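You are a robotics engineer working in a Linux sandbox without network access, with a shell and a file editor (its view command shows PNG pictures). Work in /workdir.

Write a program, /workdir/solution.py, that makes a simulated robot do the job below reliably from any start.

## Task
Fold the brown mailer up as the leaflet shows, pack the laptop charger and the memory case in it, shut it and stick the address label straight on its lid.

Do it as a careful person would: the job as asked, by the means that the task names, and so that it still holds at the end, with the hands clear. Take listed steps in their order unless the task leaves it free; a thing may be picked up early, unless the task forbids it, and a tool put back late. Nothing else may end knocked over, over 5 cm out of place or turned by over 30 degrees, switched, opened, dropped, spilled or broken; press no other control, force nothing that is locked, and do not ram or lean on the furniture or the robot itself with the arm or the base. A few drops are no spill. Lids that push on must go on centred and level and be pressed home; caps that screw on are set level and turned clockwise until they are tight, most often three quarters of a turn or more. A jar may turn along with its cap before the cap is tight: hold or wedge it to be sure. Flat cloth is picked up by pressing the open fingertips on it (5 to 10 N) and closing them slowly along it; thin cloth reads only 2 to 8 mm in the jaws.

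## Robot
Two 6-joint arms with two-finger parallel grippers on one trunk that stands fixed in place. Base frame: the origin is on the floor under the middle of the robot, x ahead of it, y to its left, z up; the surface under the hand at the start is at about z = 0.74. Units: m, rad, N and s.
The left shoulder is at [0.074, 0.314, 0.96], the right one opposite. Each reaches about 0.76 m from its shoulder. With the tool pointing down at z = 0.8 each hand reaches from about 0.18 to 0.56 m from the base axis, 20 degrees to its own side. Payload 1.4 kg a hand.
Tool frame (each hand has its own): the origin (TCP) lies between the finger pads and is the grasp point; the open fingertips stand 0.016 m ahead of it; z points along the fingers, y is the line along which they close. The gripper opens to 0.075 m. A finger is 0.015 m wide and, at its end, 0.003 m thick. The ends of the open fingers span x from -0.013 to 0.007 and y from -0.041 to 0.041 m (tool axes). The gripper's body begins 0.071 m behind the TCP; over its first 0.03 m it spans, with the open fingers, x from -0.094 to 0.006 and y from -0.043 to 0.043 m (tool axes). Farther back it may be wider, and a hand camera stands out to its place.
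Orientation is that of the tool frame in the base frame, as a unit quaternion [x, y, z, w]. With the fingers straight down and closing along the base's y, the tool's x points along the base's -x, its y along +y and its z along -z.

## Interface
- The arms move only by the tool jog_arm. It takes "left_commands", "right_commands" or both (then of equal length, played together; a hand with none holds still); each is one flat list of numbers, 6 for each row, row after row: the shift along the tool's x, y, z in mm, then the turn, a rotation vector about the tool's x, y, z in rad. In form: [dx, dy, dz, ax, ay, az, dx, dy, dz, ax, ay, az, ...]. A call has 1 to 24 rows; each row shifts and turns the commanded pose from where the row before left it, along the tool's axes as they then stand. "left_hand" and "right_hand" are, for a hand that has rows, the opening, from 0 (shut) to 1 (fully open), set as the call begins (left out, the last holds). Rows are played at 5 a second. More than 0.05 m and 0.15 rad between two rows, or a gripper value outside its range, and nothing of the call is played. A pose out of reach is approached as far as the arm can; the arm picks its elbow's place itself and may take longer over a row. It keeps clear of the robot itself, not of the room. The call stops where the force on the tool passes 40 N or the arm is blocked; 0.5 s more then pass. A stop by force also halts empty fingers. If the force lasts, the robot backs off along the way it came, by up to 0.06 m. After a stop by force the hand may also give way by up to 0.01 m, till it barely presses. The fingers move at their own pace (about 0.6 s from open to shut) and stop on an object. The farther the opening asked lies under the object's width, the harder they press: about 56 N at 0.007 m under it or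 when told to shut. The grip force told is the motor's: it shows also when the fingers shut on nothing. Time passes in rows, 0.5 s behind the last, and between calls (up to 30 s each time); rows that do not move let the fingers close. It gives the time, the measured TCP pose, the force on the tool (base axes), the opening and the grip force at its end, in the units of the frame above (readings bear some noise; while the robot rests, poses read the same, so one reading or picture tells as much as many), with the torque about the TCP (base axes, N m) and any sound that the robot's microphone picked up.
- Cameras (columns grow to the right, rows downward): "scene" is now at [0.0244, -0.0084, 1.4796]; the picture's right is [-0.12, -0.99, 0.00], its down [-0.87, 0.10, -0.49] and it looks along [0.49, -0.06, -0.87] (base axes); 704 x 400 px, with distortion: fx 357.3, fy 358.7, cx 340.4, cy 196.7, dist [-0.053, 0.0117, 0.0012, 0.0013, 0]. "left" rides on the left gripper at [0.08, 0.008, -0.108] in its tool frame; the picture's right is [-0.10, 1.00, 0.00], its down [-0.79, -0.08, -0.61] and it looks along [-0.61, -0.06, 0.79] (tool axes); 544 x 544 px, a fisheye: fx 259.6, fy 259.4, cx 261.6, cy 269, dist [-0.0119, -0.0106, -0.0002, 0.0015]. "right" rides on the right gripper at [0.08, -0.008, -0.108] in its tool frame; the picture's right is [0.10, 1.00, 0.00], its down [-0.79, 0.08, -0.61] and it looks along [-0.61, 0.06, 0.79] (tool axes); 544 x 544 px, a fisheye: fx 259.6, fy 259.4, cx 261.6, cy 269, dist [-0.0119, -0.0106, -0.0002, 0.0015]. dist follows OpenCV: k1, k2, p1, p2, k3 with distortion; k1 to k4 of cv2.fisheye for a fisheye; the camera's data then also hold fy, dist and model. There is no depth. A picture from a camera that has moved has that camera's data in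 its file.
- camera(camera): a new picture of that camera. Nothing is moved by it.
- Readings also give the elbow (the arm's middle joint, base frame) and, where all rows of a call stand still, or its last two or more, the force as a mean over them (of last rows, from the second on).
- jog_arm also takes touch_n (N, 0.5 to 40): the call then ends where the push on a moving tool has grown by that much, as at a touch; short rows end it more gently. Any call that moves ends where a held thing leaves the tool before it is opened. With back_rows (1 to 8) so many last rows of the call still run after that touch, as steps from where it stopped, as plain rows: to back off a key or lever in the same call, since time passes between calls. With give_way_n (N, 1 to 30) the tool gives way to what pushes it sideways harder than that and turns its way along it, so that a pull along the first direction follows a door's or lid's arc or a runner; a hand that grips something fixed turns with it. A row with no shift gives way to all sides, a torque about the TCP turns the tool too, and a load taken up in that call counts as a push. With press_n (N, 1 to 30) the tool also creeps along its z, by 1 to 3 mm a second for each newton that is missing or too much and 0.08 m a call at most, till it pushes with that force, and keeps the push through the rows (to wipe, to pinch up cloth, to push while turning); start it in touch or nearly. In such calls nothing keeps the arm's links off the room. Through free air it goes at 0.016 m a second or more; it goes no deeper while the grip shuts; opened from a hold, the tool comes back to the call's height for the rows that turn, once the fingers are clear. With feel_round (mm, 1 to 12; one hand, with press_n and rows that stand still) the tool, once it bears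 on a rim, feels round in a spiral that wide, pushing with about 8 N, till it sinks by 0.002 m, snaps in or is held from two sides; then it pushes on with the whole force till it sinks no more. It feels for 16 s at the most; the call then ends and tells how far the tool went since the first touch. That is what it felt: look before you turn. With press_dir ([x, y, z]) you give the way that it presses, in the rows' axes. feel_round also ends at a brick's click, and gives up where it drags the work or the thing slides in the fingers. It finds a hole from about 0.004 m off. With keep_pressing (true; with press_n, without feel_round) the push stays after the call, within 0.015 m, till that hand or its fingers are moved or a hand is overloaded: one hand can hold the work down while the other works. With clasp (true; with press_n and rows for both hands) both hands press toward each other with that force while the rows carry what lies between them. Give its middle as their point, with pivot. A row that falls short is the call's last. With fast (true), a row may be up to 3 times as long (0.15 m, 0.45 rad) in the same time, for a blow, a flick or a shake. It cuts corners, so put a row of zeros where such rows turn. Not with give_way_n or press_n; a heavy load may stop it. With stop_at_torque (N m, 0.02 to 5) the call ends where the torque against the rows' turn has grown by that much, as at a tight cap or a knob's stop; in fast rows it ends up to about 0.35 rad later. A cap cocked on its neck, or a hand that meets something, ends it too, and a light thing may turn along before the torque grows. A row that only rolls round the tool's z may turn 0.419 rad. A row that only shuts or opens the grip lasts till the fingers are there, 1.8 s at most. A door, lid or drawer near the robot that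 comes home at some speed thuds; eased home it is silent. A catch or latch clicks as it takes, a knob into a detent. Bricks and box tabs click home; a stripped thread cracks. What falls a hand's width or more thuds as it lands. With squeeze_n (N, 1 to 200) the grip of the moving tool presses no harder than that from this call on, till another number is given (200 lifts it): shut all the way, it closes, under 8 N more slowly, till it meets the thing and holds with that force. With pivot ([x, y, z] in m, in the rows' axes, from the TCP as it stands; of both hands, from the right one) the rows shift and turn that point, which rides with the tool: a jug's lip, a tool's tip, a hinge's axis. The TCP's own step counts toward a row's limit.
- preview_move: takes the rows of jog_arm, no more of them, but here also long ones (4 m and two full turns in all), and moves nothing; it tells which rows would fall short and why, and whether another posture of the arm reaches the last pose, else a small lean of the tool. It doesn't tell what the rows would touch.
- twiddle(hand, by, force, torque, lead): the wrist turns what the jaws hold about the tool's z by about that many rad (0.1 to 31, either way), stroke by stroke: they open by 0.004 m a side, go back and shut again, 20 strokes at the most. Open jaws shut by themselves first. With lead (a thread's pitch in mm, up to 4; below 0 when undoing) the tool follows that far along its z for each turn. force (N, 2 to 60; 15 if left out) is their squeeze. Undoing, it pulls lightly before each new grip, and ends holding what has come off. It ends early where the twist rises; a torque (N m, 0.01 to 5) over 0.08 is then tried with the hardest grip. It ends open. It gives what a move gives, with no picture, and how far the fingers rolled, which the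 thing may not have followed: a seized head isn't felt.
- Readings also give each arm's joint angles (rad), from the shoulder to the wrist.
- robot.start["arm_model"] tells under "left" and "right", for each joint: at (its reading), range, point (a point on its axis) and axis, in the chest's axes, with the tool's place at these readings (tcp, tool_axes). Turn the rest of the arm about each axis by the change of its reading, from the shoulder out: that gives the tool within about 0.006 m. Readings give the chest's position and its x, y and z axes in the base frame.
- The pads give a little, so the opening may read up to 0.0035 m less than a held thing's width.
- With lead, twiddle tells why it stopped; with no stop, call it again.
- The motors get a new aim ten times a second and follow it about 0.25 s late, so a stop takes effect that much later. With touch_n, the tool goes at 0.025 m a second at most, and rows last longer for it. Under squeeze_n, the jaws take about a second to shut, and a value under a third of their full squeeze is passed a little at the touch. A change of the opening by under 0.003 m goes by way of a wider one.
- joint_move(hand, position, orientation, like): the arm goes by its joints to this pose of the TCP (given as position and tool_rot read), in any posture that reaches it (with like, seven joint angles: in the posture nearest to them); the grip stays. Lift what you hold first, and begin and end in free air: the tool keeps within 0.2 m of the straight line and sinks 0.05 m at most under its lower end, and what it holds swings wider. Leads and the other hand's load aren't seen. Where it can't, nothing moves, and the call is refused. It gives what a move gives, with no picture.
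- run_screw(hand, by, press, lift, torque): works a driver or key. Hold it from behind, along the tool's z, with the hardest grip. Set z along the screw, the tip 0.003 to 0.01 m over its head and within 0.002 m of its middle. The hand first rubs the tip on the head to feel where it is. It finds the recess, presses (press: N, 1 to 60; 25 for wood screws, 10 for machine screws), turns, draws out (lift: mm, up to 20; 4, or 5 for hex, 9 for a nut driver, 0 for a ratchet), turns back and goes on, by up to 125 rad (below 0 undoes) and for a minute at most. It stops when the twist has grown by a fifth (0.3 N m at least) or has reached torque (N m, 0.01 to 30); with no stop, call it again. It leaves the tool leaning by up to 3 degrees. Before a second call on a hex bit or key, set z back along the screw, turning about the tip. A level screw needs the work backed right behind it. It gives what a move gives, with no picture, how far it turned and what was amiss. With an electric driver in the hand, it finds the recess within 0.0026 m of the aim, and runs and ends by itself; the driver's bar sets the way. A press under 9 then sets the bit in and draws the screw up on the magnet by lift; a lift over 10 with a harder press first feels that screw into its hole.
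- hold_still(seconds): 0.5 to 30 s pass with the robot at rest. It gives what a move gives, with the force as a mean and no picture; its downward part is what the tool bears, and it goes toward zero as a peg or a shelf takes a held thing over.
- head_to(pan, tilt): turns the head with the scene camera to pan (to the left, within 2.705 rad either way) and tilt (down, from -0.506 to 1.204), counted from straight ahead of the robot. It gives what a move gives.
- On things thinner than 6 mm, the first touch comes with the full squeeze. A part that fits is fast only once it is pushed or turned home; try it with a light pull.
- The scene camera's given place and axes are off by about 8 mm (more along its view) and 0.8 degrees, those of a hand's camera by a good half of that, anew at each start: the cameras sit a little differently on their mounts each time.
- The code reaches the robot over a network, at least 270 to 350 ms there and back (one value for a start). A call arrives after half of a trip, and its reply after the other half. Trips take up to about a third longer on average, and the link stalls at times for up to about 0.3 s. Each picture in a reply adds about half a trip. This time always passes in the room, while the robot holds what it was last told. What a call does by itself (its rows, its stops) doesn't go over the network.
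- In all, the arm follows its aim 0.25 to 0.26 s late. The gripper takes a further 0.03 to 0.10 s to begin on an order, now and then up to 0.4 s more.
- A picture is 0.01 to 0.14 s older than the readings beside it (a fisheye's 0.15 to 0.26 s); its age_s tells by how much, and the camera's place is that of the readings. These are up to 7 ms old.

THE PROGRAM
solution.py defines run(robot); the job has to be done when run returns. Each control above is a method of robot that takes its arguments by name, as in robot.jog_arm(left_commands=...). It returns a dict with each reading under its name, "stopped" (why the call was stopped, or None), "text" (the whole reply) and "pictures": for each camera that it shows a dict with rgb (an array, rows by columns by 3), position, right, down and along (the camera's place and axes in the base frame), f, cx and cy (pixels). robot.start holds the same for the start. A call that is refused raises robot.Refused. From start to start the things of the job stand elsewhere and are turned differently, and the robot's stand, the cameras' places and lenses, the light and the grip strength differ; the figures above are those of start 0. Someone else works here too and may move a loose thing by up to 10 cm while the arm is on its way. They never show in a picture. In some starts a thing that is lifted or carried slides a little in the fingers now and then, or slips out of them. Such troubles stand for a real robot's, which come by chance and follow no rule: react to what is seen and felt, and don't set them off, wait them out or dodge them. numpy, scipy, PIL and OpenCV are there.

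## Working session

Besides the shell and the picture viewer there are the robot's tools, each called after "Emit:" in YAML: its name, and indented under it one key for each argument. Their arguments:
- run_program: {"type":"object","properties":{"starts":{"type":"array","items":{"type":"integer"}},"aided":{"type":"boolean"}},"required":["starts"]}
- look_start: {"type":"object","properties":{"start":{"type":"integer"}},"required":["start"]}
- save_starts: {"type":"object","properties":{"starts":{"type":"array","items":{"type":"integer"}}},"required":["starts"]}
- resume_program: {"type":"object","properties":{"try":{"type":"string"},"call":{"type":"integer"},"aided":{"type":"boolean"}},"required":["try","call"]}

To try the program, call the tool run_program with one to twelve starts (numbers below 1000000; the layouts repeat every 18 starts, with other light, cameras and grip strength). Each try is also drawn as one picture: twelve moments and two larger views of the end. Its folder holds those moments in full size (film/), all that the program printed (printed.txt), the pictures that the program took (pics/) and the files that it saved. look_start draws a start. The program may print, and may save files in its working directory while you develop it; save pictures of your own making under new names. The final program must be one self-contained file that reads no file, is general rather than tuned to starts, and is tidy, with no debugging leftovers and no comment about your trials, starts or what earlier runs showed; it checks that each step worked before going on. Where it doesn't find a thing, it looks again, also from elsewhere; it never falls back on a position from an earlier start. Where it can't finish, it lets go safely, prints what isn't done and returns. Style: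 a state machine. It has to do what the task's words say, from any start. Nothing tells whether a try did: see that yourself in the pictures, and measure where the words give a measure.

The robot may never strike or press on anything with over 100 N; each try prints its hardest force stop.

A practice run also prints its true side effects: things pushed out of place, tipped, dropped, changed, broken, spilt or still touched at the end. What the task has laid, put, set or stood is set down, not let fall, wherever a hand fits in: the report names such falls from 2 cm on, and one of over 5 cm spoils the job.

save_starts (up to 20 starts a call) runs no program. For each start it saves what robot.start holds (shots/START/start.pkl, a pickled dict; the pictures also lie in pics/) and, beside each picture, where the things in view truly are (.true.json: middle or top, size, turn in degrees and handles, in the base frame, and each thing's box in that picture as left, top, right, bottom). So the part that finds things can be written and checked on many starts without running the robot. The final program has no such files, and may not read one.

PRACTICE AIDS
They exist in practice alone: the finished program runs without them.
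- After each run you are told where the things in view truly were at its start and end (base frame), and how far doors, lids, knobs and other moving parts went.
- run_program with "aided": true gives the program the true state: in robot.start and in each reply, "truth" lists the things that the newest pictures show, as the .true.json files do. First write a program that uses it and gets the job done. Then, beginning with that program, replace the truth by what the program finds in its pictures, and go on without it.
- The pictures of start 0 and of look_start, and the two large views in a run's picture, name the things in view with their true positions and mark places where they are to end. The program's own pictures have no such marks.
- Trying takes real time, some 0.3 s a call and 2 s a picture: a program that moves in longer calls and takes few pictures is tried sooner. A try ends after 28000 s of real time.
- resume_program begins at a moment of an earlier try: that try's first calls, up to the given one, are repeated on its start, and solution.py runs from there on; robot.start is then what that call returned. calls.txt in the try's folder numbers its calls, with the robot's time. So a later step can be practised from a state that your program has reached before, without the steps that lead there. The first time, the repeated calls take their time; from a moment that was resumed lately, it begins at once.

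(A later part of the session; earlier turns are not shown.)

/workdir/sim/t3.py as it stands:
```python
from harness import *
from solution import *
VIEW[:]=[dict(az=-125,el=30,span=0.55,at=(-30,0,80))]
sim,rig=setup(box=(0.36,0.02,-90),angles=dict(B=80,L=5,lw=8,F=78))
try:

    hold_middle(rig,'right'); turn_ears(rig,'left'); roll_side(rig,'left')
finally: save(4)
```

```bash
cd /workdir; cat dev/job.py dev/dbg.py dev/label.py
```

```text
# ---------------------------------------------------------------- the job, state by state
LEFT, RIGHT = HANDS


def off_by(pose, goal):
    """How far (mm) and by what turn (degrees) a pose on the table is off the goal."""
    d = inv(goal) @ pose
    return 1000 * np.abs(d[:2, 3]).max(), abs(yaw_of(d))


def bring(rig, goal, shift=12, turn=4):
    """Slides the mailer to the goal, unless it is there within so many mm and degrees."""
    for _ in range(4):
        if (np.array(off_by(rig.box, goal)) < (shift, turn)).all():
            return
        if rig.folds["F"] > 70:
            ready(rig, [LEFT])
            hold_wall(rig, LEFT, goal, 0)
            release_wall(rig, LEFT)
        else:
            drag(rig, goal, 35 if rig.folds["B"] < 20 else -5)
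        look(rig)
    if max(off_by(rig.box, goal)) > 25:
        raise Trouble("the mailer does not slide into place")


def survey(rig):
    """Finds everything, and picks a place to work: on the table, in reach of both hands and clear of the feeder."""
    look_round(rig)
    x, y = 0.357, np.clip(rig.things["label"][1, 3] + 0.335, 0.02, 0.06)
    rig.place = frame([x, y, TABLE], rz(-90))
    say('place', rig.place[:2, 3] * 1000, 'edge', rig.table_edge * 1000)
    return learn_hands


def learn_hands(rig):
    bring(rig, frame([rig.place[0, 3], np.clip(rig.box[1, 3], -0.09, rig.place[1, 3]), TABLE], rz(-90)), 20, 6)
    calibrate_hands(rig)
    settle_camera(rig)
    return lay_ready


def stage(rig, k, box=None):
    return (rig.place if box is None else box) @ frame([*np.array(STAGES[k]) / 1000, 0])


def staged(rig, name, k):
    shift, turn = off_by(rig.things[name], stage(rig, k))
    return shift < 14 and min(turn, 180 - turn) < 14


def lay_ready(rig):
    """Lays both items beside the work place, out of the hands' way."""
    find_items(rig)
    plans = []
    for order in ((CHARGER, CASE), (CASE, CHARGER)):
        for k, name in enumerate(order):
            other = order[1 - k]
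            room = gap(stage(rig, k), (110, 70, 0), rig.things[other], SIZE[other])
            way = sum(np.linalg.norm((rig.things[n] - stage(rig, j))[:2, 3]) for j, n in enumerate(order))
            if not staged(rig, name, k):
                plans.append((way + 0.05 * max(0, 5 - room), name, k))
            elif staged(rig, other, 1 - k):
                return nick_strips
    _, name, k = min(plans)
    move_item(rig, name, stage(rig, k))
    return lay_ready


def nick_strips(rig):
    look(rig)
    bring(rig, rig.place)
    for hand in HANDS:
        if rig.folds[hand[0] + "i"] < 9:
            nick(rig, hand, (230, 0), -90, 0, 65)
            return nick_strips
    return nick_wing


def nick_wing(rig):
    if rig.folds["lw"] > 11:
        return nick_front
    bring(rig, rig.place)
    nick(rig, LEFT, (142, 196), -90, 0, 57, lean=34)
    look(rig)
    return nick_wing


def nick_front(rig):
    if rig.folds["F"] > 16:
        return back_wall
    bring(rig, frame([0.013, 0, 0]) @ rig.place, 7)
    nick(rig, LEFT, (50, -124.5), 0, -90, 65, 24)
    look(rig)
    return nick_front


def back_wall(rig):
    if rig.folds["B"] > 66:
        return front_wall
    bring(rig, rig.place, 14, 5)
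    ready(rig)
    raise_back(rig, LEFT)
    look(rig)
    return back_wall


def front_wall(rig):
    if rig.folds["F"] > 75:
        return ears
    bring(rig, rig.place, 20, 8)
    ready(rig)
    raise_front(rig, LEFT, rig.folds["F"])
    look(rig)
    return nick_front if rig.folds["F"] < 17 else front_wall


def open_side(rig):
    """The hand whose side wall is to be folded next."""
    return next((h for h in HANDS if rig.folds[h[0] + "o"] < 82 or rig.folds[h[0] + "t"] < 65), None)


def ears(rig):
    hand = open_side(rig)
    if hand is None:
        return pack
    if min(rig.folds[hand[0] + "fe"], rig.folds[hand[0] + "be"]) > 65:
        return side_wall
    bring(rig, rig.place, 20, 7)
    ready(rig)
    hold_middle(rig, OTHER[hand])
    turn_ears(rig, hand)
    if hand == LEFT:
        straighten_walls(rig, hand)
    let_go(rig, OTHER[hand], 130)
    look(rig)
    return ears


def side_wall(rig):
    hand = open_side(rig)
    bring(rig, rig.place, 20, 7)
    ready(rig)
    hold_middle(rig, OTHER[hand])
    roll_side(rig, hand, rig.folds[hand[0] + "i"] > 45)
    let_go(rig, OTHER[hand], 130)
    look(rig)
    return ears


def in_box(rig, name):
    corners = apply(inv(rig.box) @ rig.things[name], np.array([(x, y, 0) for x in (-1, 1) for y in (-1, 1)]) * SIZE[name] / 2000)
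    return (np.abs(corners[:, :2]) < [0.093, 0.062]).all()


def pack(rig):
    find_items(rig)
    for name in (CHARGER, CASE):
        if in_box(rig, name):
            continue
        turn = off_by(rig.things[name], rig.box)[1]
        if min(turn, 180 - turn) < 40 and -0.34 < apply(inv(rig.box), rig.things[name][:3, 3])[0] < -0.17:
            pack_item(rig, name)
        else:
            other = CASE if name == CHARGER else CHARGER
            move_item(rig, name, max((stage(rig, k) for k in (0, 1)), key=lambda s: gap(s, SIZE[name], rig.things[other], SIZE[other])))
        return pack
    return left_wing


def fold_wing(rig, hand):
    ready(rig)
    hold_wall(rig, OTHER[hand], frame([0.355, rig.place[1, 3], TABLE], rz(-90)))
    if rig.folds[hand[0] + "w"] < 40:
        bend_wing(rig, hand, rig.folds[hand[0] + "w"])
    look(rig, [hand])
    ready(rig, [hand])
    flatten_wing(rig, hand)
    release_wall(rig, OTHER[hand])
    look(rig)


def left_wing(rig):
    if rig.folds["lw"] > 86:
        return right_wing
    fold_wing(rig, LEFT)
    return left_wing


def right_wing(rig):
    if rig.folds["rw"] > 86:
        return flap
    fold_wing(rig, RIGHT)
    return right_wing


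def flap(rig):
    if rig.folds["T"] > 40:
        return shut
    ready(rig)
    hold_wall(rig, LEFT, frame([0.355, rig.place[1, 3], TABLE], rz(-90)))
    bend_flap(rig, RIGHT)
    release_wall(rig, LEFT)
    look(rig)
    return flap


def shut(rig):
    if rig.rise < 6:
        return label
    ready(rig)
    if not hold_rim(rig, LEFT):
        let_go(rig, LEFT, 90)
        look(rig)
        return shut
    if rig.rise > 75:
        bend_lid(rig, RIGHT)
        look(rig, [RIGHT])
        ready(rig, [RIGHT])
    tuck_flap(rig, RIGHT)
    look(rig)
    return shut


def label(rig):
    arm = rig.arms[RIGHT]
    ready(rig)
    find_label(rig)
    pinch = rig.things["label"]
    camera = next((c for c in (0, 180) if reach(arm, [by_end(pinch, y, z, c, 42) for y, z in ((-69, 0), (-44, 0), (-5, 95))], 0.05) is not None), 0)
    say('camera', camera)
    push_box(rig, frame([0.415, rig.place[1, 3], TABLE], rz(-75 if camera == 0 else -60)))
    look(rig)
    ready(rig)
    take_label(rig, pinch, camera)
    lay_label(rig, camera)
    free_label(rig, camera)
    look(rig)
    find_label(rig); lab(rig)
    ready(rig)
    rub_label(rig, rig.things["label"])
    look(rig); lab(rig)
    return None


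def work(rig, state):
    visits = {}
    while state:
        visits[state] = visits.get(state, 0) + 1
        if visits[state] > (12 if state in (lay_ready, pack, ears) else 6 if state is side_wall else 6 if state is nick_strips else 4):
            raise Trouble(f"{state.__name__} does not succeed")
        mark(rig, state.__name__ + str(visits[state]))
        state = state(rig)


import pickle, time, os, sys, traceback
np.set_printoptions(precision=1, suppress=True, linewidth=200)
LOG = []; DEFL = []; PICS = None
class Counted:
    def __init__(s, robot, n=0): s._r = robot; s.n = n; s.start = robot.start; s.Refused = robot.Refused; s.truth = robot.start.get('truth')
    def __getattr__(s, k):
        f = getattr(s._r, k)
        def g(**a):
            s.n += 1
            r = f(**a)
            if r.get('truth'): s.truth = list({t['name']: t for t in (s.truth or []) + r['truth']}.values())
            return r
        return g
OUT = []; HIDE = ()
def say(*a):
    OUT.append(' '.join(str(x) for x in a)); open('out.txt','a').write(OUT[-1]+'\n')
def extras(r):
    return [l[:60] for l in r['text'].split('\n') if not l.startswith(('left_','right_','chest','head','t:')) and 'joints allow' not in l and not l.startswith('stops so far')]
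SHORT = {'front wall':'F','back wall':'B','lid':'L','tuck flap':'T'}
for _a in ('left','right'):
    for _n,_k in (('front ear','fe'),('back ear','be'),('outer wall','o'),('wall top','t'),('inner wall','i'),('lid wing','w')): SHORT[_a+' '+_n] = _a[0]+_k
def angles(rig, thr=1.5):
    T = rig.robot.truth or []
    s = ' '.join(sorted(f"{SHORT[t['name'][13:]]}={t['now']:.0f}" for t in T if t['name'][13:] in SHORT and 'now' in t and abs(t['now'])>thr and SHORT[t['name'][13:]] not in HIDE))
    for t in T:
        if t['name']=='brown mailer': s += f" |{t['centre'][0]*1000:.0f},{t['centre'][1]*1000:.0f},{t['yaw']:.0f}" + (f" tilt{t['tilt']}" if t['tilt']>1 else '')
    return s
def show(rig, tag='', *hands, pic=False):
    o = f"#{rig.robot.n} {tag}"
    for h in hands:
        a = rig.arms[h]; F = (rig.box[:3,:3].T@a.force)*[-a.side,1,1]
        o += f" {h[0]}({','.join(f'{x:.0f}' for x in rig.tip(h))})F({','.join(f'{x:.0f}' for x in F)})w{a.width*1000:.0f}"
    say(o, angles(rig), *extras(rig.reply))
    if pic and PICS: shot(rig, hands[0] if PICS=='hand' else PICS, tag)
_play = Rig.play
def _logged(self, angles, grip, options):
    q0 = {h: self.arms[h].q for h in angles}
    r = _play(self, angles, grip, options)
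    for h in angles: a = self.arms[h]; DEFL.append(dict(h=h, n=getattr(self.robot,'n',0), q0=q0[h], path=np.array(angles[h]), lead=a.lead, q=a.q, F=a.force, M=self.reply[h+'_wrist_torque']))
    return r
Rig.play = _logged
def shot(rig, c, tag=''):
    p = rig.robot.camera(camera=c)
    LOG.append(dict(cam=c, tag=tag, n=rig.robot.n, pic=p['pictures'][c], truth=p.get('truth'), q={h:a.q for h,a in rig.arms.items()}, w={h:a.width for h,a in rig.arms.items()}, box=getattr(rig,'box',None)))
    return Picture(p['pictures'][c])
def state(rig):
    d = {k:v for k,v in rig.__dict__.items() if k not in ('robot','arms')}
    d['reply'] = {k:v for k,v in rig.reply.items() if k!='pictures'}
    return dict(rig=d, arms={h:{k:v for k,v in a.__dict__.items() if k!='chain'} for h,a in rig.arms.items()}, chains={h:a.chain.__dict__ for h,a in rig.arms.items()}, n=rig.robot.n)
def mark(rig, name):
    pickle.dump(state(rig), open(f'cp_{name}.pkl','wb')); say('MARK', name, rig.robot.n, 't', rig.reply['t'], time.strftime('%H:%M:%S')); pickle.dump(dict(log=LOG), open('log.pkl','wb'))
def restore(robot, path, cls=None):
    import glob
    ds = [pickle.load(open(p,'rb')) for p in glob.glob(path)]; ds = [d.get('state', d) for d in ds]
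    def far(d):
        r = d['rig']['reply']
        return sum(np.abs(np.array(r[k]) - robot.start[k]).sum() for k in ('left_joint angles', 'right_joint angles') if k in robot.start) + 0.001 * abs(r['t'] - robot.start.get('t', 0))
    d = min(ds, key=far)
    say('resumed', d['n'], d['rig']['reply']['t'], robot.start.get('t'), far(d))
    rig = (cls or Rig).__new__(cls or Rig); rig.__dict__.update(d['rig']); rig.robot = Counted(robot, d['n']); rig.arms = {}
    for h in HANDS:
        a = Arm.__new__(Arm); a.__dict__.update(d['arms'][h]); a.chain = Chain.__new__(Chain); a.chain.__dict__.update(d['chains'][h]); rig.arms[h] = a
    return rig
def run(robot):
    rig = restore(robot, RESUME) if RESUME else Rig(Counted(robot))
    try: go(rig)
    except Exception: say(traceback.format_exc()[-900:])
    finally: pickle.dump(dict(log=LOG, defl=DEFL, state=state(rig)), open('log.pkl','wb'))
def true_box(rig):
    T = {x['name']: x for x in rig.robot.truth}
    if 'brown mailer' not in [t['name'] for t in LOG[-1]['truth']] if LOG and LOG[-1]['cam'] == 'scene' else 'brown mailer' not in T:
        if not all(f'brown mailer {s} outer wall' in T for s in HANDS): return inv(rig.off) @ rig.box
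        l, r = (np.array(T[f'brown mailer {s} outer wall']['centre']) for s in HANDS)
        return frame([*((l + r) / 2)[:2], TABLE], rz(np.degrees(np.arctan2(*(r - l)[1::-1]))))
    t = T['brown mailer']
    return frame([t['centre'][0], t['centre'][1], TABLE], rz(t['yaw']))
def cheat(rig, tag=''):
    shot(rig, 'scene', tag)
    if not hasattr(rig, 'off'): rig.off = rig.box @ inv(true_box(rig))
    rig.box = rig.off @ true_box(rig)
    now = {t['name'][13:]: t.get('now') for t in rig.robot.truth}
    rig.rise = 180 - (now.get('lid') or 0) - (now.get('back wall') or 84)
def truth_of(rig, name):
    t = {x['name']: x for x in rig.robot.truth}[name]
    return rig.off @ frame([t['centre'][0], t['centre'][1], TABLE], rz(t['yaw']))
def items(rig):
    return ' '.join(f"{t['name'][:3]}{apply(inv(true_box(rig)), t['centre'])*1000}y{t['yaw']-np.degrees(logrot(true_box(rig)[:3,:3])[2]):.0f}t{t['tilt']}" for t in rig.robot.truth if t['name'] in SIZE)


# ---------------------------------------------------------------- the label
PINCH = 16      # so much of the label's end is between the fingers


def push_box(rig, goal):
    """Two fingertips on the front wall slide the shut box to the goal."""
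    start = rig.box

    def poses(box, y, z):
        rig.box = box
        return {h: rig.at(h, (78, y, z), facing(0, 30)) for h in HANDS}

    def go(steps, **options):
        rig.move({h: [step[h] for step in steps] for h in HANDS}, **options)

    go([poses(start, -88, 110), poses(start, -88, 30)], grip=dict.fromkeys(HANDS, 0))
    go([poses(blend(start, goal, s), -71, 30) for s in np.linspace(0, 1, 4)], speed=0.06)
    go([poses(goal, -88, 30), poses(goal, -88, 110), {h: stand_by(rig, h) for h in HANDS}])


def by_end(base, y, z, camera, pitch):
    """The pose with the fingertips at that place on a frame's y axis, pointing along it and down by the pitch."""
    return base @ frame([0, y / 1000, z / 1000], facing(camera, 0, 90 - pitch)) @ frame(-TIP)


def take_label(rig, label, camera, pitch=42):
    hand, grasp = "right", PINCH - SIZE[LABEL][1] / 2
    rig.move({hand: [by_end(label, grasp - 25, 60, camera, pitch)]}, grip={hand: 0.03})
    rig.move({hand: [by_end(label, grasp - 25, 1, camera, pitch)]}, speed=0.1)
    rig.move({hand: [by_end(label, grasp, 1, camera, pitch)]}, speed=0.05)
    show(rig, 'at label', hand, pic=True)
    rig.move({hand: [by_end(label, grasp, 1, camera, pitch)]}, grip={hand: 0}, rest=3)
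    show(rig, 'pinched', hand, pic=True)
    rig.move({hand: [by_end(label, grasp + 39, 95, camera, pitch)]}, speed=0.04, carrying=True)
    show(rig, 'peeled', hand, pic=True); lab(rig)


LID_TOP = 64
SPOT = 18       # the leaflet has the label this far right of the lid's middle


def lay_label(rig, camera, pitch=30, free=108):
    """Sets the far end down at the hinge and swings the held end down onto the lid."""
    hand, lane = "right", rig.box @ frame([SPOT / 1000, 0, 0])

    def pose(slope, lift=0):
        c, n = cs(slope)
        return by_end(lane, 57 - free * c, LID_TOP + free * n + lift, camera, pitch)

    rig.move({hand: [pose(pitch + 12, 30), pose(pitch + 12, 8)]}, carrying=True)
    show(rig, 'above', hand, pic=True); lab(rig)
    rig.move({hand: [pose(pitch + 12, -3)]}, speed=0.03, carrying=True)
    show(rig, 'touch', hand, pic=True); lab(rig)
    rig.move({hand: [pose(a, -2) for a in np.linspace(pitch + 12, 4.5, 6)]}, speed=0.05, carrying=True)
    show(rig, 'laid', hand, pic=True); lab(rig)


def free_label(rig, camera, pitch=30):
    """One hand pins the label down while the other opens and peels its finger off the glue."""
    lane = rig.box @ frame([SPOT / 1000, 0, 0])

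    def pin(y, z, force=0):
        return rig.at("left", (-SPOT, y, LID_TOP + z), facing(0, 35), push=(0, 0, -force), point=CORNER)

    rig.move({"left": [pin(30, 40)]}, grip={"left": 0})
    rig.move({"left": [pin(30, 8), pin(30, 0), pin(30, 0, 5)]}, speed=0.06)
    rig.move({"left": [pin(30, 6), pin(-10, 8), pin(-10, 0), pin(-10, 0, 6)]}, speed=0.06)
    show(rig, 'pinned', "left", pic=True); lab(rig)
    rig.move({"right": [by_end(lane, -49, LID_TOP + 10, camera, pitch)]}, grip={"right": 0.008}, rest=2)
    show(rig, 'opened', "right", pic=True); lab(rig)
    rig.move({"right": [by_end(lane, -60, LID_TOP + 12, camera, pitch), by_end(lane, -80, LID_TOP + 16, camera, pitch)]}, speed=0.03)
    show(rig, 'drawn', "right", pic=True); lab(rig)
    rig.move({"right": [by_end(lane, -80, LID_TOP + 60, camera, pitch), stand_by(rig, "right")]})
    let_go(rig, "left", 40)
    rig.move({"left": [stand_by(rig, "left")]})


def rub_label(rig, label):
    """Lane by lane, the fingertips press on the label's middle and spread to its edges."""
    hand, spot = "right", inv(rig.box) @ label

    def pose(y, z, force=0):
        tip = 1000 * apply(spot, [0, y / 1000, 0])
        return rig.at(hand, (tip[0], tip[1], LID_TOP + z), rz(yaw_of(spot)) @ facing(-90, 0, 22), push=(0, 0, -force), point=CORNER)

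    rig.move({hand: [pose(0, 60)]}, grip={hand: 0})
    for y in (0, 13, 26, 39, 51, -13, -26, -39, -51):
        rig.move({hand: [pose(y, 10), pose(y, 10), pose(y, 10), pose(y, 3), pose(y, -1), pose(y, -1, 6)]}, grip={hand: 0.004}, speed=0.1)
        rig.move({hand: [pose(y, -1, 6)] * 5 + [pose(y, 0), pose(y, 10)]}, grip={hand: 0.068}, speed=0.1)
    rig.move({hand: [pose(0, 60), stand_by(rig, hand)]})
```

```bash
cd /workdir; cat dev/fold.py dev/pack.py
```

```text
# ---------------------------------------------------------------- folding
# Places are in mm in the box frame, written for the right hand (Rig.at mirrors them for the left).
OTHER = {"left": "right", "right": "left"}
TOP = 1000 * CARD


def cs(deg):
    return np.cos(np.radians(deg)), np.sin(np.radians(deg))


def stand_by(rig, hand):
    return rig.at(hand, (230, -40, 170), facing(-30, 10))


def bear_down(rig, hand, force):
    """Presses down with that force from where the hand touches."""
    arm = rig.arms[hand]
    rig.move({hand: [arm.pushing(arm.true_pose(), np.array([0, 0, -force]))]}, speed=0.15)


def hold(rig, hand, spot, axes, force=22, over=100):
    """Pins the mailer to the table with the shut fingers."""
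    x, y = spot
    rig.move({hand: [rig.at(hand, (x, y, over), axes)]}, grip={hand: 0})
    rig.move({hand: [rig.at(hand, (x, y, z), axes) for z in (22, 12, 5, -2)]}, speed=0.15)
    bear_down(rig, hand, force)
    show(rig, 'hold', hand)


def let_go(rig, hand, lift=100):
    """Takes the load off without shifting what the hand rests on, and lifts the hand."""
    here = rig.arms[hand].true_pose()
    rig.move({hand: [here, frame([0, 0, lift / 1000]) @ here]}, speed=0.15)


def nick(rig, hand, edge, camera, outward, length, force=26, lean=0):
    """Starts a crease: one fingertip pins the blank, the other pad takes the panel's edge, and the hand rolls.

    outward: the bearing from the crease to the edge, length: how far from the edge the blank is pinned.
    """
    arm, way = rig.arms[hand], np.append(cs(outward), 0)
    finger, wide = np.sign(facing(camera)[:, 1] @ way), length + 9

    def pose(span, roll, force=force, z=0):
        axes = rz(outward) @ ry(-roll) @ facing(camera - outward, 0, lean)
        return rig.at(hand, np.append(edge, TOP + z) - length * way, axes, -finger * span / 2, (0, 0, -force))

    rig.move({hand: [pose(wide, -2, 0, z) for z in (90, 18, 9, 5, 2, 0, -2)]}, grip={hand: wide / 1000})
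    rig.move({hand: [pose(wide, -0.5)]}, speed=0.12)
    show(rig, f'down {rig.tip(hand, finger * wide / 2)}', hand)
    rig.move({hand: [pose(length, -1)]}, grip={hand: 0}, rest=4, squeeze_n=15)
    show(rig, f"felt {arm.squeeze} {rig.tip(hand, finger * 500 * arm.width)}", hand, pic=True)
    if 1000 * arm.width > length - 12:
        rig.play({hand: [arm.solve(pose(length - 2, roll), arm.aimed)[0] for roll in (10, 26, 41)]}, {}, dict(fast=True))
        show(rig, f"roll {arm.squeeze}", hand, pic=True)
        rig.move({hand: [pose(length, roll) for roll in (30, 18)]}, grip={hand: wide / 1000}, squeeze_n=200)
    here = arm.true_pose()
    rig.move({hand: [here] + [frame([0, 0, z]) @ here for z in (0.004, 0.012, 0.1)]}, grip={hand: 0.075}, squeeze_n=200)
    show(rig, 'nicked', hand)


def on_wall(side, x, angle, r, off):
    """The place r along the front (-1) or back (1) wall when it is raised by the angle, and off its outer face."""
    c, s = cs(angle)
    return np.array([x, side * (61.5 + r * c + off * s), 1.4 + r * s - off * c])


def wall_push(side, angle):
    c, s = cs(angle)
    return np.interp(angle, (10, 110, 144), (0, 5, 10)) * np.array([0, -side * s, c])


def raise_back(rig, hand):
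    holder = OTHER[hand]

    def pose(tip, lean, yaw, roll, push=None):
        return rig.at(hand, tip, rz(yaw) @ facing(-90, lean) @ rz(roll), push=push)

    def behind(x, angle, r, *turns):
        return pose(on_wall(1, x, angle, r, 6), *turns, push=wall_push(1, angle) * min(1, 55 / r) ** 2)

    rig.move({hand: [rig.at(hand, (190, 100, 110), facing(-60, 30)), pose((185, 180, 50), 58, -28, 0)]}, grip={hand: 0})
    hold(rig, holder, (40, -36), facing(0, 0, 28), 26)
    rig.move({hand: [pose((165, 192, 5), 58, -28, 0)]}, speed=0.1)
    show(rig, 'beside', hand, pic=True)
    rig.move({hand: [pose((116, 198, 5), 58, -28, 0), behind(96, 7, 136, 60, -26, 4), behind(80, 10, 136, 60, -26, 6),
                     behind(72, 15, 134, 60, -24, 10)]}, speed=0.06)
    show(rig, 'under', hand, pic=True)
    rig.move({hand: [behind(72, 28, 128, 64, -18, 22), behind(74, 50, 120, 70, -4, 35), behind(76, 70, 112, 70, 8, 25)]}, speed=0.1)
    show(rig, 'lift', hand, pic=True)
    rig.move({hand: [behind(74, 78, 90, 68, 12, 20), behind(70, 85, 58, 65, 12, 12)]}, speed=0.1)
    show(rig, 'slide', hand, pic=True)
    rig.move({hand: [behind(70, 100, 52, 60, 8, 0), behind(70, 118, 52, 55, 0, -8), behind(70, 144, 52, 52, -5, -15)]}, speed=0.1)
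    show(rig, 'over', hand, holder, pic=True)
    rig.wait(20)
    show(rig, 'dwelt', hand)
    rig.move({hand: [pose(on_wall(1, 72, a, 54, 8), *turns) for a, *turns in ((115, 55, 0, -8), (90, 62, 10, 10), (62, 66, 10, 22))]}, speed=0.15)
    show(rig, 'eased', hand)
    rig.move({hand: [pose((185, 115, 70), 58, -5, 5), rig.at(hand, (230, 40, 130), facing(-60, 25)), stand_by(rig, hand)]}, speed=0.15)
    let_go(rig, holder, 120)
    rig.move({holder: [stand_by(rig, holder)]})
    show(rig, 'back done', hand, pic=True)


def raise_front(rig, hand, start):
    """The pad of the outer finger takes the wall's edge up by friction, then bends the wall far over."""
    holder = OTHER[hand]
    axes = facing(0, 30, 4)

    def ahead(z, y=-134):
        return rig.at(hand, (76, y, z), axes, 37.5)

    def pad(angle, push=None, width=75):
        tip = on_wall(-1, 76, angle, 63, 1.4) - [0, 0, 12] if angle <= 90 else on_wall(-1, 76, angle, 53, 1.4)
        return rig.at(hand, np.maximum(tip, [0, -200, 4]), axes, width / 2, push)

    def lifting(angle):
        return pad(angle, (0, np.interp(angle, (15, 50, 90), (7.5, 6, 3)), np.interp(angle, (15, 50, 90), (2, 2, 0))))

    low = max(4, 63 * cs(start)[1] - 12)
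    rig.move({hand: [ahead(100, -110), ahead(70)]}, grip={hand: 0.075})
    hold(rig, holder, (8, 15), facing(-90, 18, 20), 21, 120)
    rig.move({hand: [ahead(low + 16), ahead(low)]}, speed=0.1)
    rig.move({hand: [pad(start), pad(start, (0, 7.5, 0))]}, speed=0.05, rest=1)
    show(rig, f'before {rig.tip(hand, 37.5)}', hand, pic=True)
    rig.move({hand: [lifting(a) for a in np.linspace(start, 90, 7)]}, speed=0.05)
    show(rig, f'upright {rig.tip(hand, 37.5)}', hand, pic=True)
    rig.move({hand: [pad(100, wall_push(-1, 100), 54)]}, grip={hand: 0.054}, speed=0.08)
    rig.move({hand: [pad(a, wall_push(-1, a), 54) for a in (110, 120, 132, 144)]}, speed=0.08)
    show(rig, 'over', hand, holder, pic=True)
    rig.wait(25)
    show(rig, 'dwelt', hand, pic=True)
    rig.move({hand: [pad(a, width=54) for a in (120, 100, 85, 70)] + [rig.at(hand, (85, -95, 100), axes, 27), stand_by(rig, hand)]}, speed=0.15)
    let_go(rig, holder, 130)
    show(rig, 'front done', hand, pic=True)


def hold_middle(rig, hand):
    hold(rig, hand, (15, 5), facing(-90, 18, 18), 22, 120)


def turn_ears(rig, hand):
    def behind(side, angle, axes, force=0.0, off=5, r=45):
        (c, s), (cw, sw) = cs(angle), cs(84)
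        inward = np.array([0, -side * sw, cw])
        along, across = c * np.array([1, 0, 0]) + s * inward, c * inward - s * np.array([1, 0, 0])
        return rig.at(hand, on_wall(side, 95, 84, 20, 0) + r * along - off * across, axes, push=force * across)

    back = [(0, -90, 38, 0), (30, -90, 45, 10), (60, -90, 50, 22), (90, -95, 45, 30), (120, -105, 32, 33), (138, -115, 24, 33), (155, -115, 22, 33)]
    rig.move({hand: [rig.at(hand, (190, 70, 120), facing(-80, 30)), rig.at(hand, (162, 92, 70), facing(-90, 38)),
                     behind(1, 0, facing(-90, 38), off=22)]}, grip={hand: 0})
    show(rig, 'behind', hand, pic=True)
    rig.move({hand: [behind(1, a, facing(*turns), a / 70) for a, *turns in back]}, speed=0.1, rest=5)
    show(rig, 'back ear', hand, pic=True)
    rig.move({hand: [behind(1, a, facing(-110, 28, 30)) for a in (135, 115, 90, 65)] + [rig.at(hand, (140, 0, 85), facing(-120, 20, 15))]}, speed=0.15)
    front = [(0, -150, 10, 8), (30, -145, 12, 10), (60, -130, 15, 10), (90, -115, 18, 6), (120, -100, 16, 2), (138, -90, 12, 0), (150, -90, 12, 0)]
    rig.move({hand: [rig.at(hand, (150, -90, 85), facing(-150, 10, 5)), behind(-1, 0, facing(-150, 10, 5), off=24)]})
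    show(rig, 'ahead', hand, pic=True)
    rig.move({hand: [behind(-1, a, facing(*turns), a / 70) for a, *turns in front]}, speed=0.1, rest=5)
    show(rig, 'front ear', hand, pic=True)
    rig.move({hand: [behind(-1, a, facing(-90, 15, 8), r=42) for a in (135, 115, 90, 65)] + [rig.at(hand, (150, -20, 100), facing(-90, 12, 8))]}, speed=0.15)
    show(rig, 'ears done', hand)


def straighten_walls(rig, hand):
    """Turning the ears leaves both walls leaning out; a push sets them up again."""
    def behind(tip, lean, yaw, roll, push=None):
        return rig.at(hand, tip, rz(yaw) @ facing(-90, lean) @ rz(roll), push=push)

    def ahead(tip, push=None):
        return rig.at(hand, tip, facing(-150, 10, 5), push=push)

    clear = ahead(on_wall(-1, 76, 55, 56, 16))
    rig.move({hand: [ahead((110, -90, 100)), ahead((80, -114, 80)), clear]}, grip={hand: 0})
    rig.move({hand: [ahead(on_wall(-1, 76, 92, 45, 6), (0, 2, 0))]}, speed=0.08, rest=3)
    show(rig, 'front up', hand, pic=True)
    rig.move({hand: [ahead((76, -90, 48)), ahead((90, -90, 100))]})
    way = [rig.at(hand, (190, 100, 110), facing(-60, 30)), behind((160, 130, 60), 58, -5, 5), behind(on_wall(1, 75, 60, 50, 12), 62, 8, 15)]
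    rig.move({hand: [rig.at(hand, (190, 0, 120), facing(-90, 20))] + way})
    rig.move({hand: [behind(on_wall(1, 75, 92, 50, 6), 62, 8, 10, (0, -2, 0))]}, speed=0.08, rest=3)
    show(rig, 'back up', hand, pic=True)
    rig.move({hand: way[::-1]})
    show(rig, 'straight', hand)


# The inner fingertip's x and z, the opening, the hand's lean outward and backward, and its push.
ROLL = [(92, 110, 60, 45, 24, (-1, 0)), (76, 104, 60, 48, 24, (-0.7, -0.5)), (63, 94, 60, 45, 24, (-0.7, -1)),
        (53, 80, 60, 36, 25, (-1, -1.5)), (50, 66, 57, 26, 27, (-1, -2)), (51, 50, 52, 20, 30, (-1, -3)),
        (55, 37, 47, 14, 34, (-1, -3)), (63, 28, 38, 8, 38, (-1, -3)), (73, 24, 28, 4, 41, (-1, -2)),
        (82, 23, 19, 0, 44, (-1, -1))]


def roll_side(rig, hand, curled):
    def inner(x, z, lean, width=0, push=(0, 0), back=22):
        return rig.at(hand, (x, 24, z), facing(-90, lean, back), width / 2, (push[0], 0, push[1]))

    if curled:
        rig.move({hand: [inner(150, 140, 40, 60), inner(135, 92, 45, 60)]}, grip={hand: 0.06})
    else:
        rig.move({hand: [inner(225, 100, 15), inner(245, 35, 30), inner(240, 4, 35)]}, grip={hand: 0})
        rig.move({hand: [inner(218, 4, 35, push=(-1.5, 0))]}, speed=0.08)
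        show(rig, 'under', hand)
        arc = [(98 + r * c, r * s, (-s, c)) for (c, s), r in zip(map(cs, (15, 30, 45, 60, 75)), (116, 114, 113, 113, 112))]
        rig.move({hand: [inner(x, z, 35, push=push) for x, z, push in arc[:3]]}, speed=0.1)
        show(rig, 'arc', hand)
        for (x, z, push), width, lean in zip(arc[3:], (30, 60), (38, 42)):
            rig.move({hand: [inner(x, z, lean, width, push)]}, grip={hand: width / 1000})
    for x, z, width, lean, back, push in ROLL[2 * curled:]:
        rig.move({hand: [inner(x, z, lean, width, push, back)]}, grip={hand: width / 1000}, speed=0.1)
        if 30 < z < 70: show(rig, f'roll {rig.tip(hand, width / 2)}', hand)
    rig.move({hand: [inner(90, 22, 0, 10, back=45)]}, grip={hand: 0.009}, speed=0.06, rest=2)
    show(rig, f'shut {rig.tip(hand, 0, PALM)}', hand)
    clicked = press_home(rig, hand)
    rig.move({hand: [rig.arms[hand].true_pose()]})
    rig.move({hand: [inner(95, 22, 0, back=46)]}, grip={hand: 0.034}, rest=1)
    rig.move({hand: [inner(95, 85, 0, back=28), rig.at(hand, (110, -10, 120), facing(-90, 10, 15))]})
    show(rig, 'side done', hand)
    return clicked


def press_home(rig, hand):
    """With the rolled wall between the fingers, the edge of the palm pushes its top down until the tabs click."""
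    arm, force = rig.arms[hand], 10
    x, y, _ = rig.tip(hand, point=PALM)
    for _ in range(10):
        pose = rig.at(hand, (x, y, 72), facing(-90, 0, 45), push=(-0.1 * force, 0, -force), point=PALM)
        stopped = rig.move({hand: [pose]}, speed=0.05, rest=6)
        show(rig, f'press {force:.0f} {rig.tip(hand, 0, PALM)} {arm.width*1000:.1f} {arm.squeeze}', hand)
        if rig.heard("click"):
            return True
        force += -2 if stopped else np.clip(0.6 * (37 - np.linalg.norm(arm.force)), 1, 6)
    return False


# ---------------------------------------------------------------- packing
BERTH = {CHARGER: (-22, 24, 8), CASE: (30, -23, -8)}    # place in the box, and the hand's lean off the nearer wall
STAGES = ((-292, -72), (-256, 100))                     # beside the blank, where no folding hand comes down


def lifted(pose, mm):
    return frame([0, 0, mm / 1000]) @ pose


def yaw_of(pose):
    return np.degrees(np.arctan2(pose[1, 0], pose[0, 0]))


def reach(arm, poses, margin=0.08):
    """The arm's angles at the last pose, if it goes through all of them at ease and clear of the robot's platform."""
    q, start = arm.aimed, arm.goal
    for pose in poses:
        hull = apply(pose, HULL)
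        if ((hull[:, 0] < 0.19) & (hull[:, 2] < 0.91)).any():
            return None
        for s in (0.25, 0.5, 0.75, 1):
            q, miss = arm.solve(blend(start, pose, s), q)
            if miss > 0.01:
                return None
        if miss > 0.001 or q[2] < 0.8 or np.abs(q[:, None] - arm.chain.range).min() < margin:
            return None
        start = pose
    return q


def reachable(rig, hand, poses, margin=0.08):
    q = reach(rig.arms[hand], poses, margin)
    return q is not None and rig.allows(hand, q)


def grasp_on(turn, pitch=0, roll=0):
    """The tool's pose in an item's frame, with the jaws across the item."""
    height = 0.004 + 0.018 * np.sin(np.radians(abs(roll)))
    return frame([0, 0, height], rz(turn) @ ry(pitch) @ rx(roll) @ DOWN) @ frame(-TIP)


def choose_carry(rig, item, spot):
    """The most upright grasp that the arm reaches, and the goal nearest in heading to the spot's that goes with it."""
    leans = [(pitch, roll) for pitch in range(-30, 31, 10) for roll in range(-12, 13, 6)]
    for pitch, roll in sorted(leans, key=lambda lean: abs(lean[0]) / 12 + abs(lean[1]) / 4):
        grasps = [(turn, grasp_on(turn, pitch, roll)) for turn in (0, 180)]
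        grasps = [(turn, g) for turn, g in grasps if reachable(rig, "left", [lifted(item @ g, 70), item @ g])]
        for heading in (0, 180, 30, -30, 150, 60, -60, 120, 90, -90):
            for turn, grasp in grasps:
                goal = spot @ frame(R=rz(turn + heading))
                if reachable(rig, "left", [lifted(item @ grasp, 34), goal @ grasp]):
                    return grasp, goal
    return None, None


def draw_closer(rig, name):
    """Slides an item that the jaws cannot get round towards the middle of the table, with the shut fingertips on its top."""
    arm, top = rig.arms["left"], lifted(rig.things[name], SIZE[name][2])[:3, 3]
    way = unit([0.4 - top[0], 0.3 - top[1], 0])

    def pose(axes, along, z):
        return frame(top + (along * way + [0, 0, z]) / 1000, axes) @ frame(-TIP)

    for axes in (ry(30 * np.sign(way[0])) @ rz(turn) @ DOWN for turn in (0, -90, -45, 45)):
        if reachable(rig, "left", [pose(axes, 50, 80), pose(axes, 5, 0)]):
            rig.move({"left": [pose(axes, 50, 80), pose(axes, 10, 25)]}, grip={"left": 0})
            rig.move({"left": [pose(axes, 5, z) for z in (14, 7, 2, -3)]}, speed=0.06)
            rig.move({"left": [arm.pushing(pose(axes, along, 0), pull * way + [0, 0, -8]) for along, pull in ((5, 0), (10, 3), (70, 3))]}, speed=0.06, rest=2)
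            show(rig, 'drawn', "left")
            return let_go(rig, "left", 80)
    raise Trouble(f"the {name} lies out of reach")


def gap(a, size_a, b, size_b):
    """How far apart (mm) two rectangles on the table are; below zero if they overlap."""
    def along(one, size_one, other, size_other):
        corners = apply(inv(one) @ other, np.array([(x, y, 0) for x in (-1, 1) for y in (-1, 1)]) * size_other / 2000)
        return np.max(np.maximum(corners.min(0), -corners.max(0))[:2] * 1000 - np.array(size_one[:2]) / 2)

    return max(along(a, size_a, b, size_b), along(b, size_b, a, size_a))


def holds(rig, name):
    return abs(1000 * rig.arms["left"].width - SIZE[name][1]) < 7


def hover(rig, take):
    rig.move({"left": [lifted(take, 70)]}, grip={"left": 0.075}, rest=1)


def pick_up(rig, name, take, height):
    """Grips the item and lifts it. Tells whether it is in the fingers."""
    rig.move({"left": [lifted(take, z) for z in (35, 22, 14, 8, 3, 0)]}, speed=0.1, rest=1)
    if (rig.arms["left"].true_pose() - take)[2, 3] > 0.005:
        show(rig, 'BLOCKED', "left")
        return False
    rig.move({"left": [take]}, grip={"left": 0}, rest=3)
    show(rig, 'gripped', "left")
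    if holds(rig, name):
        rig.move({"left": [lifted(take, z) for z in (4, 12, height)]}, speed=0.12, carrying=True)
    return holds(rig, name)


def set_down(rig, name, way, put):
    """Carries the item through the poses of the way and lowers it. Tells whether it stayed in the fingers."""
    if holds(rig, name):
        if rig.move({"left": way}, speed=0.15, carrying=True): show(rig, 'STOPPED', "left")
    if holds(rig, name):
        rig.move({"left": [lifted(put, z) for z in (18, 10, 4, 0, -2)]}, speed=0.08, carrying=True)
        show(rig, 'down', "left")
    return holds(rig, name)


def release(rig, name):
    here = rig.arms["left"].true_pose()
    if holds(rig, name):
        rig.move({"left": [here]}, grip={"left": (SIZE[name][1] + 5) / 1000}, rest=2)
    rig.move({"left": [here @ frame([0, 0, -z]) for z in (0.008, 0.025, 0.09)]}, speed=0.12)


def move_item(rig, name, spot):
    """Carries the item low over the table to the spot, or as near to its heading as the grasp allows."""
    grasp, goal = choose_carry(rig, rig.things[name], spot)
    if grasp is None:
        return draw_closer(rig, name)
    take, put = rig.things[name] @ grasp, goal @ grasp
    hover(rig, take)
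    if not still_there(rig, name):
        return
    if pick_up(rig, name, rig.things[name] @ grasp, 34):
        set_down(rig, name, [lifted(put, 34)], put)
    release(rig, name)


def pack_item(rig, name):
    """Carries the item from beside the box to its berth."""
    x, y, lean = BERTH[name]
    turn = 180 * (abs(yaw_of(inv(rig.box) @ rig.things[name])) > 90)
    grasp = frame(R=rz(turn)) @ frame([0, 0, 0.007], rx(lean) @ DOWN) @ frame(-TIP)
    hover(rig, rig.things[name] @ grasp)
    if not still_there(rig, name):
        return
    put = rig.box @ frame([x / 1000, y / 1000, CARD], rz(turn)) @ grasp
    if pick_up(rig, name, rig.things[name] @ grasp, 88):
        if PICS: shot(rig, 'left', 'carried ' + name)
        above = put @ frame([0, 0, -0.088])
        beside = frame(rig.box[:3, :3] @ [-0.275 - x / 1000, -0.01, 0]) @ above
        set_down(rig, name, [beside, frame(rig.box[:3, :3] @ [0, -0.01, 0]) @ above, above], put)
    release(rig, name)
```

```bash
cd /workdir; cat dev/lid.py; cat tmp/t3.py; cat tmp/ds.py; cat tmp/sum.sh
```

```text
# ---------------------------------------------------------------- the lid
def on_lid(rise, s, x, depth=0.0):
    """The place s along the lid when it stands at that angle over the box, and so far off its inner face."""
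    c, n = cs(rise)
    return np.array([x, 68 - s * c - depth * n, 64 + s * n - depth * c])


def on_wing(rise, angle, s, r, off=0.0):
    c, n = cs(angle)
    return on_lid(rise, s, 87.3 + r * c + off * n, r * n - off * c)


def on_flap(rise, angle, x, r, off=0.0):
    c, n = cs(angle)
    return on_lid(rise, 119.7 + r * c + off * n, x, r * n - off * c)


def by_wall(rig, hand, z):
    return rig.at(hand, on_wall(-1, 58, 85, z, 0), rx(5) @ facing(0, 30))


def hold_wall(rig, hand, goal=None, force=12):
    """Pinches the front wall, slides the box to the goal and presses it to the table."""
    rig.move({hand: [by_wall(rig, hand, z) for z in (115, 75, 44)]}, grip={hand: 0.036}, speed=0.15)
    rig.move({hand: [by_wall(rig, hand, 44)]}, grip={hand: 0}, rest=2)
    if goal is not None:
        rig.box = goal
        rig.move({hand: [by_wall(rig, hand, 44)]}, speed=0.05)
    bear_down(rig, hand, force)
    show(rig, 'wall held', hand)


def release_wall(rig, hand):
    rig.move({hand: [rig.arms[hand].true_pose()]})
    rig.move({hand: [rig.arms[hand].true_pose()]}, grip={hand: 0.03}, rest=1)
    rig.move({hand: [by_wall(rig, hand, 80), by_wall(rig, hand, 115), stand_by(rig, hand)]})


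def bend_wing(rig, hand, start=0):
    def pose(angle, r=24, s=72):
        return rig.at(hand, on_wing(96, angle, s, r), rx(-6) @ rz(-angle) @ facing(0, 45))

    rig.move({hand: [pose(start, 105, 140), pose(start, 60, 108), pose(start)]}, grip={hand: 0.075})
    rig.move({hand: [pose(start)]}, grip={hand: 0}, rest=3)
    show(rig, 'wing held', hand, pic=True)
    rig.move({hand: [pose(a) for a in np.linspace(start, 108, 10)]}, speed=0.1)
    show(rig, 'wing bent', hand, pic=True)
    rig.move({hand: [pose(a) for a in (95, 80, 65, 52)]}, speed=0.1)
    rig.move({hand: [pose(52)]}, grip={hand: 0.04}, rest=1)
    rig.move({hand: [pose(52, 60, 108), pose(45, 95, 130)]})
    show(rig, 'wing done', hand)


def bend_flap(rig, hand):
    def pose(rise, angle, r=28):
        return rig.at(hand, on_flap(rise, angle, 50 + 0.8 * (r - 28), r), rx(90 - rise + angle) @ facing(0, 48))

    rig.move({hand: [rig.at(hand, (170, 0, 260), facing(0, 40)), pose(96, 0, 85), pose(96, 0)]}, grip={hand: 0.075})
    rig.move({hand: [pose(96, 0)]}, grip={hand: 0}, rest=3)
    show(rig, 'flap held', hand, pic=True)
    rig.move({hand: [pose(96 + a / 8, a) for a in np.linspace(0, 112, 10)]}, speed=0.1)
    show(rig, 'flap bent', hand, pic=True)
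    rig.move({hand: [pose(105, a) for a in (100, 85, 70, 56)]}, speed=0.1)
    rig.move({hand: [pose(105, 56)]}, grip={hand: 0.04}, rest=1)
    rig.move({hand: [pose(105, 56, 85), stand_by(rig, hand)]})
    show(rig, 'flap done', hand)


def flatten_wing(rig, hand):
    """With one finger behind the lid, the other sweeps the wing in; pinched flat, it springs back to stand square."""
    def pose(tip, width, force=0.0):
        return rig.at(hand, tip, rx(-6) @ facing(0, 65), width / 2, (-force, 0, 0))

    rise = rig.rise

    def step(angle, width, force=0.0, r=38):
        rig.move({hand: [pose(on_wing(rise, angle, 72, r, 3), width, force)]}, grip={hand: width / 1000}, speed=0.08)

    rig.move({hand: [pose(on_lid(rise, 100, 190, 26), 56), pose(on_lid(rise, 72, 150, 22), 56)]}, grip={hand: 0.056})
    show(rig, 'beside', hand, pic=True)
    step(55, 56, 0, 28)
    step(85, 56, 3, 32)
    show(rig, 'square', hand)
    for angle, width, force in ((110, 56, 4.5), (128, 46, 4.5), (145, 30, 3.5), (160, 17, 2)):
        step(angle, width, force)
    rig.move({hand: [pose(on_lid(rise, 72, 52, 0), 0)]}, grip={hand: 0}, rest=4)
    show(rig, 'flat', hand, pic=True)
    for angle, width in ((150, 28), (120, 48)):
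        step(angle, width)
    rig.move({hand: [pose(on_lid(rise, 72, 110, 36), 56), pose(on_lid(rise, 100, 190, 36), 56), stand_by(rig, hand)]}, grip={hand: 0.056}, speed=0.15)
    show(rig, 'flattened', hand, pic=True)


def hold_rim(rig, hand, x=95):
    """Both fingertips press on the top of a side wall, with the whole hand clear of the lid's way. Tells whether they stay there."""
    def pose(z):
        return rig.at(hand, (x, -8, z), facing(0, 56), point=CORNER)

    rig.move({hand: [pose(100)]}, grip={hand: 0.07})
    rig.move({hand: [pose(z) for z in (78, 72, 68, 65, 63)]}, speed=0.1)
    show(rig, 'rim', hand, pic=True)
    bear_down(rig, hand, 18)
    show(rig, 'rim held', hand, pic=True)
    return rig.tip(hand, point=CORNER)[2] > 55


def bend_lid(rig, hand):
    """Creases the lid's hinge, so that the lid leans over the box by itself."""
    def pose(rise, s=104, force=0.0):
        return rig.at(hand, on_lid(rise, s, -10, -6), facing(0, 38, 0), push=force * (on_lid(rise, 0, 0, 1) - on_lid(rise, 0, 0)))

    rig.move({hand: [rig.at(hand, (150, 20, 260), facing(0, 38)), pose(100, 190), pose(114, 150), pose(116)]}, grip={hand: 0})
    show(rig, 'behind', hand, pic=True)
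    rig.move({hand: [pose(a, force=(100 - a) / 40) for a in (100, 85, 70)]}, speed=0.08)
    show(rig, 'lid 70', hand, OTHER[hand])
    rig.move({hand: [pose(a, force=(100 - a) / 40) for a in (55, 40, 28)]}, speed=0.08)
    show(rig, 'lid bent', hand, OTHER[hand], pic=True)
    rig.move({hand: [pose(a) for a in (45, 60, 75, 88)] + [pose(85, 170)]}, speed=0.15)
    show(rig, 'lid done', hand, pic=True)


def tuck_flap(rig, hand):
    """One fingertip bends the flap in behind the front wall while the other bears the lid down."""
    def fingers(rise, angle):
        """The tips' places on the flap and on the lid, whose hinge has come forward with the back wall."""
        return on_flap(rise, angle, -15, 42, 1.5) - [0, 7, 0], on_lid(rise, 70, -15, -1.5) - [0, 7, 0]

    def on_flap_alone(rise, angle, force=0.0, lift=0):
        return rig.at(hand, fingers(rise, angle)[0] + [0, 0, lift], facing(0, 30), 35, (0, 0, -force), CORNER)

    def astride(rise, angle):
        front, rear = fingers(rise, angle)
        width, lean = np.linalg.norm(rear - front), np.degrees(np.arctan2(*(rear - front)[[2, 1]]))
        rig.follow(hand, rig.at(hand, front, rx(lean) @ facing(0, 30), width / 2, point=CORNER), grip={hand: width / 1000}, speed=0.06)
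        show(rig, f'{rise} {angle} {front} {rig.tip(hand, width / 2, CORNER)}', hand)

    def on_top(rise, lean, force):
        return rig.at(hand, fingers(rise, 0)[1], rx(lean) @ facing(0, 30), -37.5, (0, 0, -force), CORNER)

    rig.move({hand: [on_flap_alone(rig.rise, 50, lift=40)]}, grip={hand: 0.07})
    show(rig, 'above', hand, pic=True)
    rig.move({hand: [on_flap_alone(*step) for step in ((rig.rise, 50), (58, 55, 0.5), (48, 64, 1.0))]}, speed=0.08)
    show(rig, 'lowered', hand)
    for step in ((45, 80), (43, 94), (42, 107), (41, 109), (39, 109), (31, 107), (24, 106)):
        astride(*step)
    rig.move({hand: [on_top(19, 12, 2.5)]}, grip={hand: 0.066}, speed=0.06)
    show(rig, 'eased', hand, pic=True)
    rig.move({hand: [on_top(15, 3, 3), on_top(8, 0, 4)]}, grip={hand: 0.075}, speed=0.06)
    show(rig, 'down', hand, pic=True)
    let_go(rig, OTHER[hand], 60)
    rig.move({hand: [on_top(0, 0, 8)]}, speed=0.06, rest=5)
    show(rig, 'shut', hand, pic=True)
    let_go(rig, hand, 60)
    show(rig, 'off', hand, pic=True)
from tv import *
def go(i):
    o=D[i]; P=Picture(o['pic']); hid=[b for a in arms(o) for b in a.bodies()]+[PLATFORM]; R=[]
    for name in SIZE:
        t0=time.process_time(); F=find_thing(P,o['cam'],name,hid); t=o['T'].get(name)
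        if t is None: continue
        d=inv(frame(t['centre'],rz(t['yaw'])))@F.pose; a=yaw_of(d); a=a if name==LABEL else (a+90)%180-90
        R.append((i,name,np.r_[(F.pose[:2,3]-t['centre'][:2])*1000,a],F.quality,time.process_time()-t0,t['centre']))
    return R
ids=[i for i,o in enumerate(D) if o['state'] in('survey','lay_ready','pack','learn_hands')][::int(sys.argv[1])]
R=sum(Pool(2).map(go,ids),[])
for name in SIZE:
    L=[r for r in R if r[1]==name]; G=[r for r in L if np.abs(r[2]).max()<5 and r[3]>0.55]
    for r in L:
        if not any(r is g for g in G): print('  BAD',r[0],D[r[0]]['run'],D[r[0]]['state'],name,r[2],round(r[3],2),r[5])
    E=np.array([r[2] for r in G]); print(name,len(G),E.mean(0),E.std(0),'q',np.percentile([r[3]*100 for r in G],[0,10,50]),'t',np.mean([r[4] for r in L]))
import sys,pickle,glob,re; sys.path.insert(0,'/workdir')
from solution import *
out=[]
for f in sorted(glob.glob('runs/06[47]_*/log.pkl')):
    d=pickle.load(open(f,'rb')); run=f.split('/')[1]
    lines={int(m.group(1)):l for l in open(f.replace('log.pkl','out.txt')) if (m:=re.match(r'#(\d+) look',l))}
    marks=[(int(l.split()[2]),re.sub(r'\d','',l.split()[1])) for l in open(f.replace('log.pkl','out.txt')) if l.startswith('MARK')]
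    cam=None; st=d['state']
    for e in d['log']:
        if e['cam']!='scene' or e['n'] not in lines: continue
        l=lines[e['n']]; T={t['name']:t for t in e['truth']}
        if 'brown mailer' not in T or T['brown mailer']['tilt']>2: continue
        folds=dict.fromkeys(CREASED,0.0); folds.update({k:float(v) for k,v in re.findall(r'(\w+)=(-?\d+)',l)})
        fresh={SHORT[n[13:]]:t['now'] for n,t in T.items() if n[13:] in SHORT and 'now' in t}; folds.update(fresh)
        t=T['brown mailer']; box=frame([*t['centre'][:2],TABLE],rz(t['yaw']))
        out.append(dict(run=run,n=e['n'],pic=e['pic'],T=T,folds=folds,fresh=set(fresh),box=box,q=e['q'],state=[m for n,m in marks if n<e['n']][-1],arms=st['arms'],chains=st['chains']))
    # camera: mean over flat pictures
    cams=[]
    for o in out:
        if o['run']==run and max(map(abs,o['folds'].values()))<3 and abs(yaw_of(o['box'])+90)<8:
            P=Picture(o['pic']); c,_,share=fit_blank(P,inv(o['box'])@P.pose); cams.append(inv(P.pose)@o['box']@c)
    if not cams: out=[o for o in out if o['run']!=run]; continue
    tw=np.array([np.r_[c[:3,3],logrot(c[:3,:3])] for c in cams]); print(run,len(cams),tw.mean(0)*1000,tw.std(0)*1000)
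    for o in out:
        if o['run']==run: o['cam']=Picture(o['pic']).pose@twist(tw.mean(0))
pickle.dump(out,open('tmp/ds.pkl','wb')); print(len(out))
n=${1:-$(ls runs | tail -1 | cut -c1-3)}
for d in runs/${n}_*; do echo "== ${d#runs/}: $(grep MARK $d/out.txt | awk '{printf "%s@%s ", $2, $3}' | sed -E 's/[a-z_]+[0-9]+@([0-9]+) ([a-z_]+[0-9]+@\1 )/\2/g; s/[a-z_]+[0-9]+@([0-9]+) ([a-z_]+[0-9]+@\1 )/\2/g; s/^.*(nick_strips1)/\1/')"; grep -E "Trouble:|Error|Refused" $d/out.txt | tail -1 | cut -c1-200; done
```

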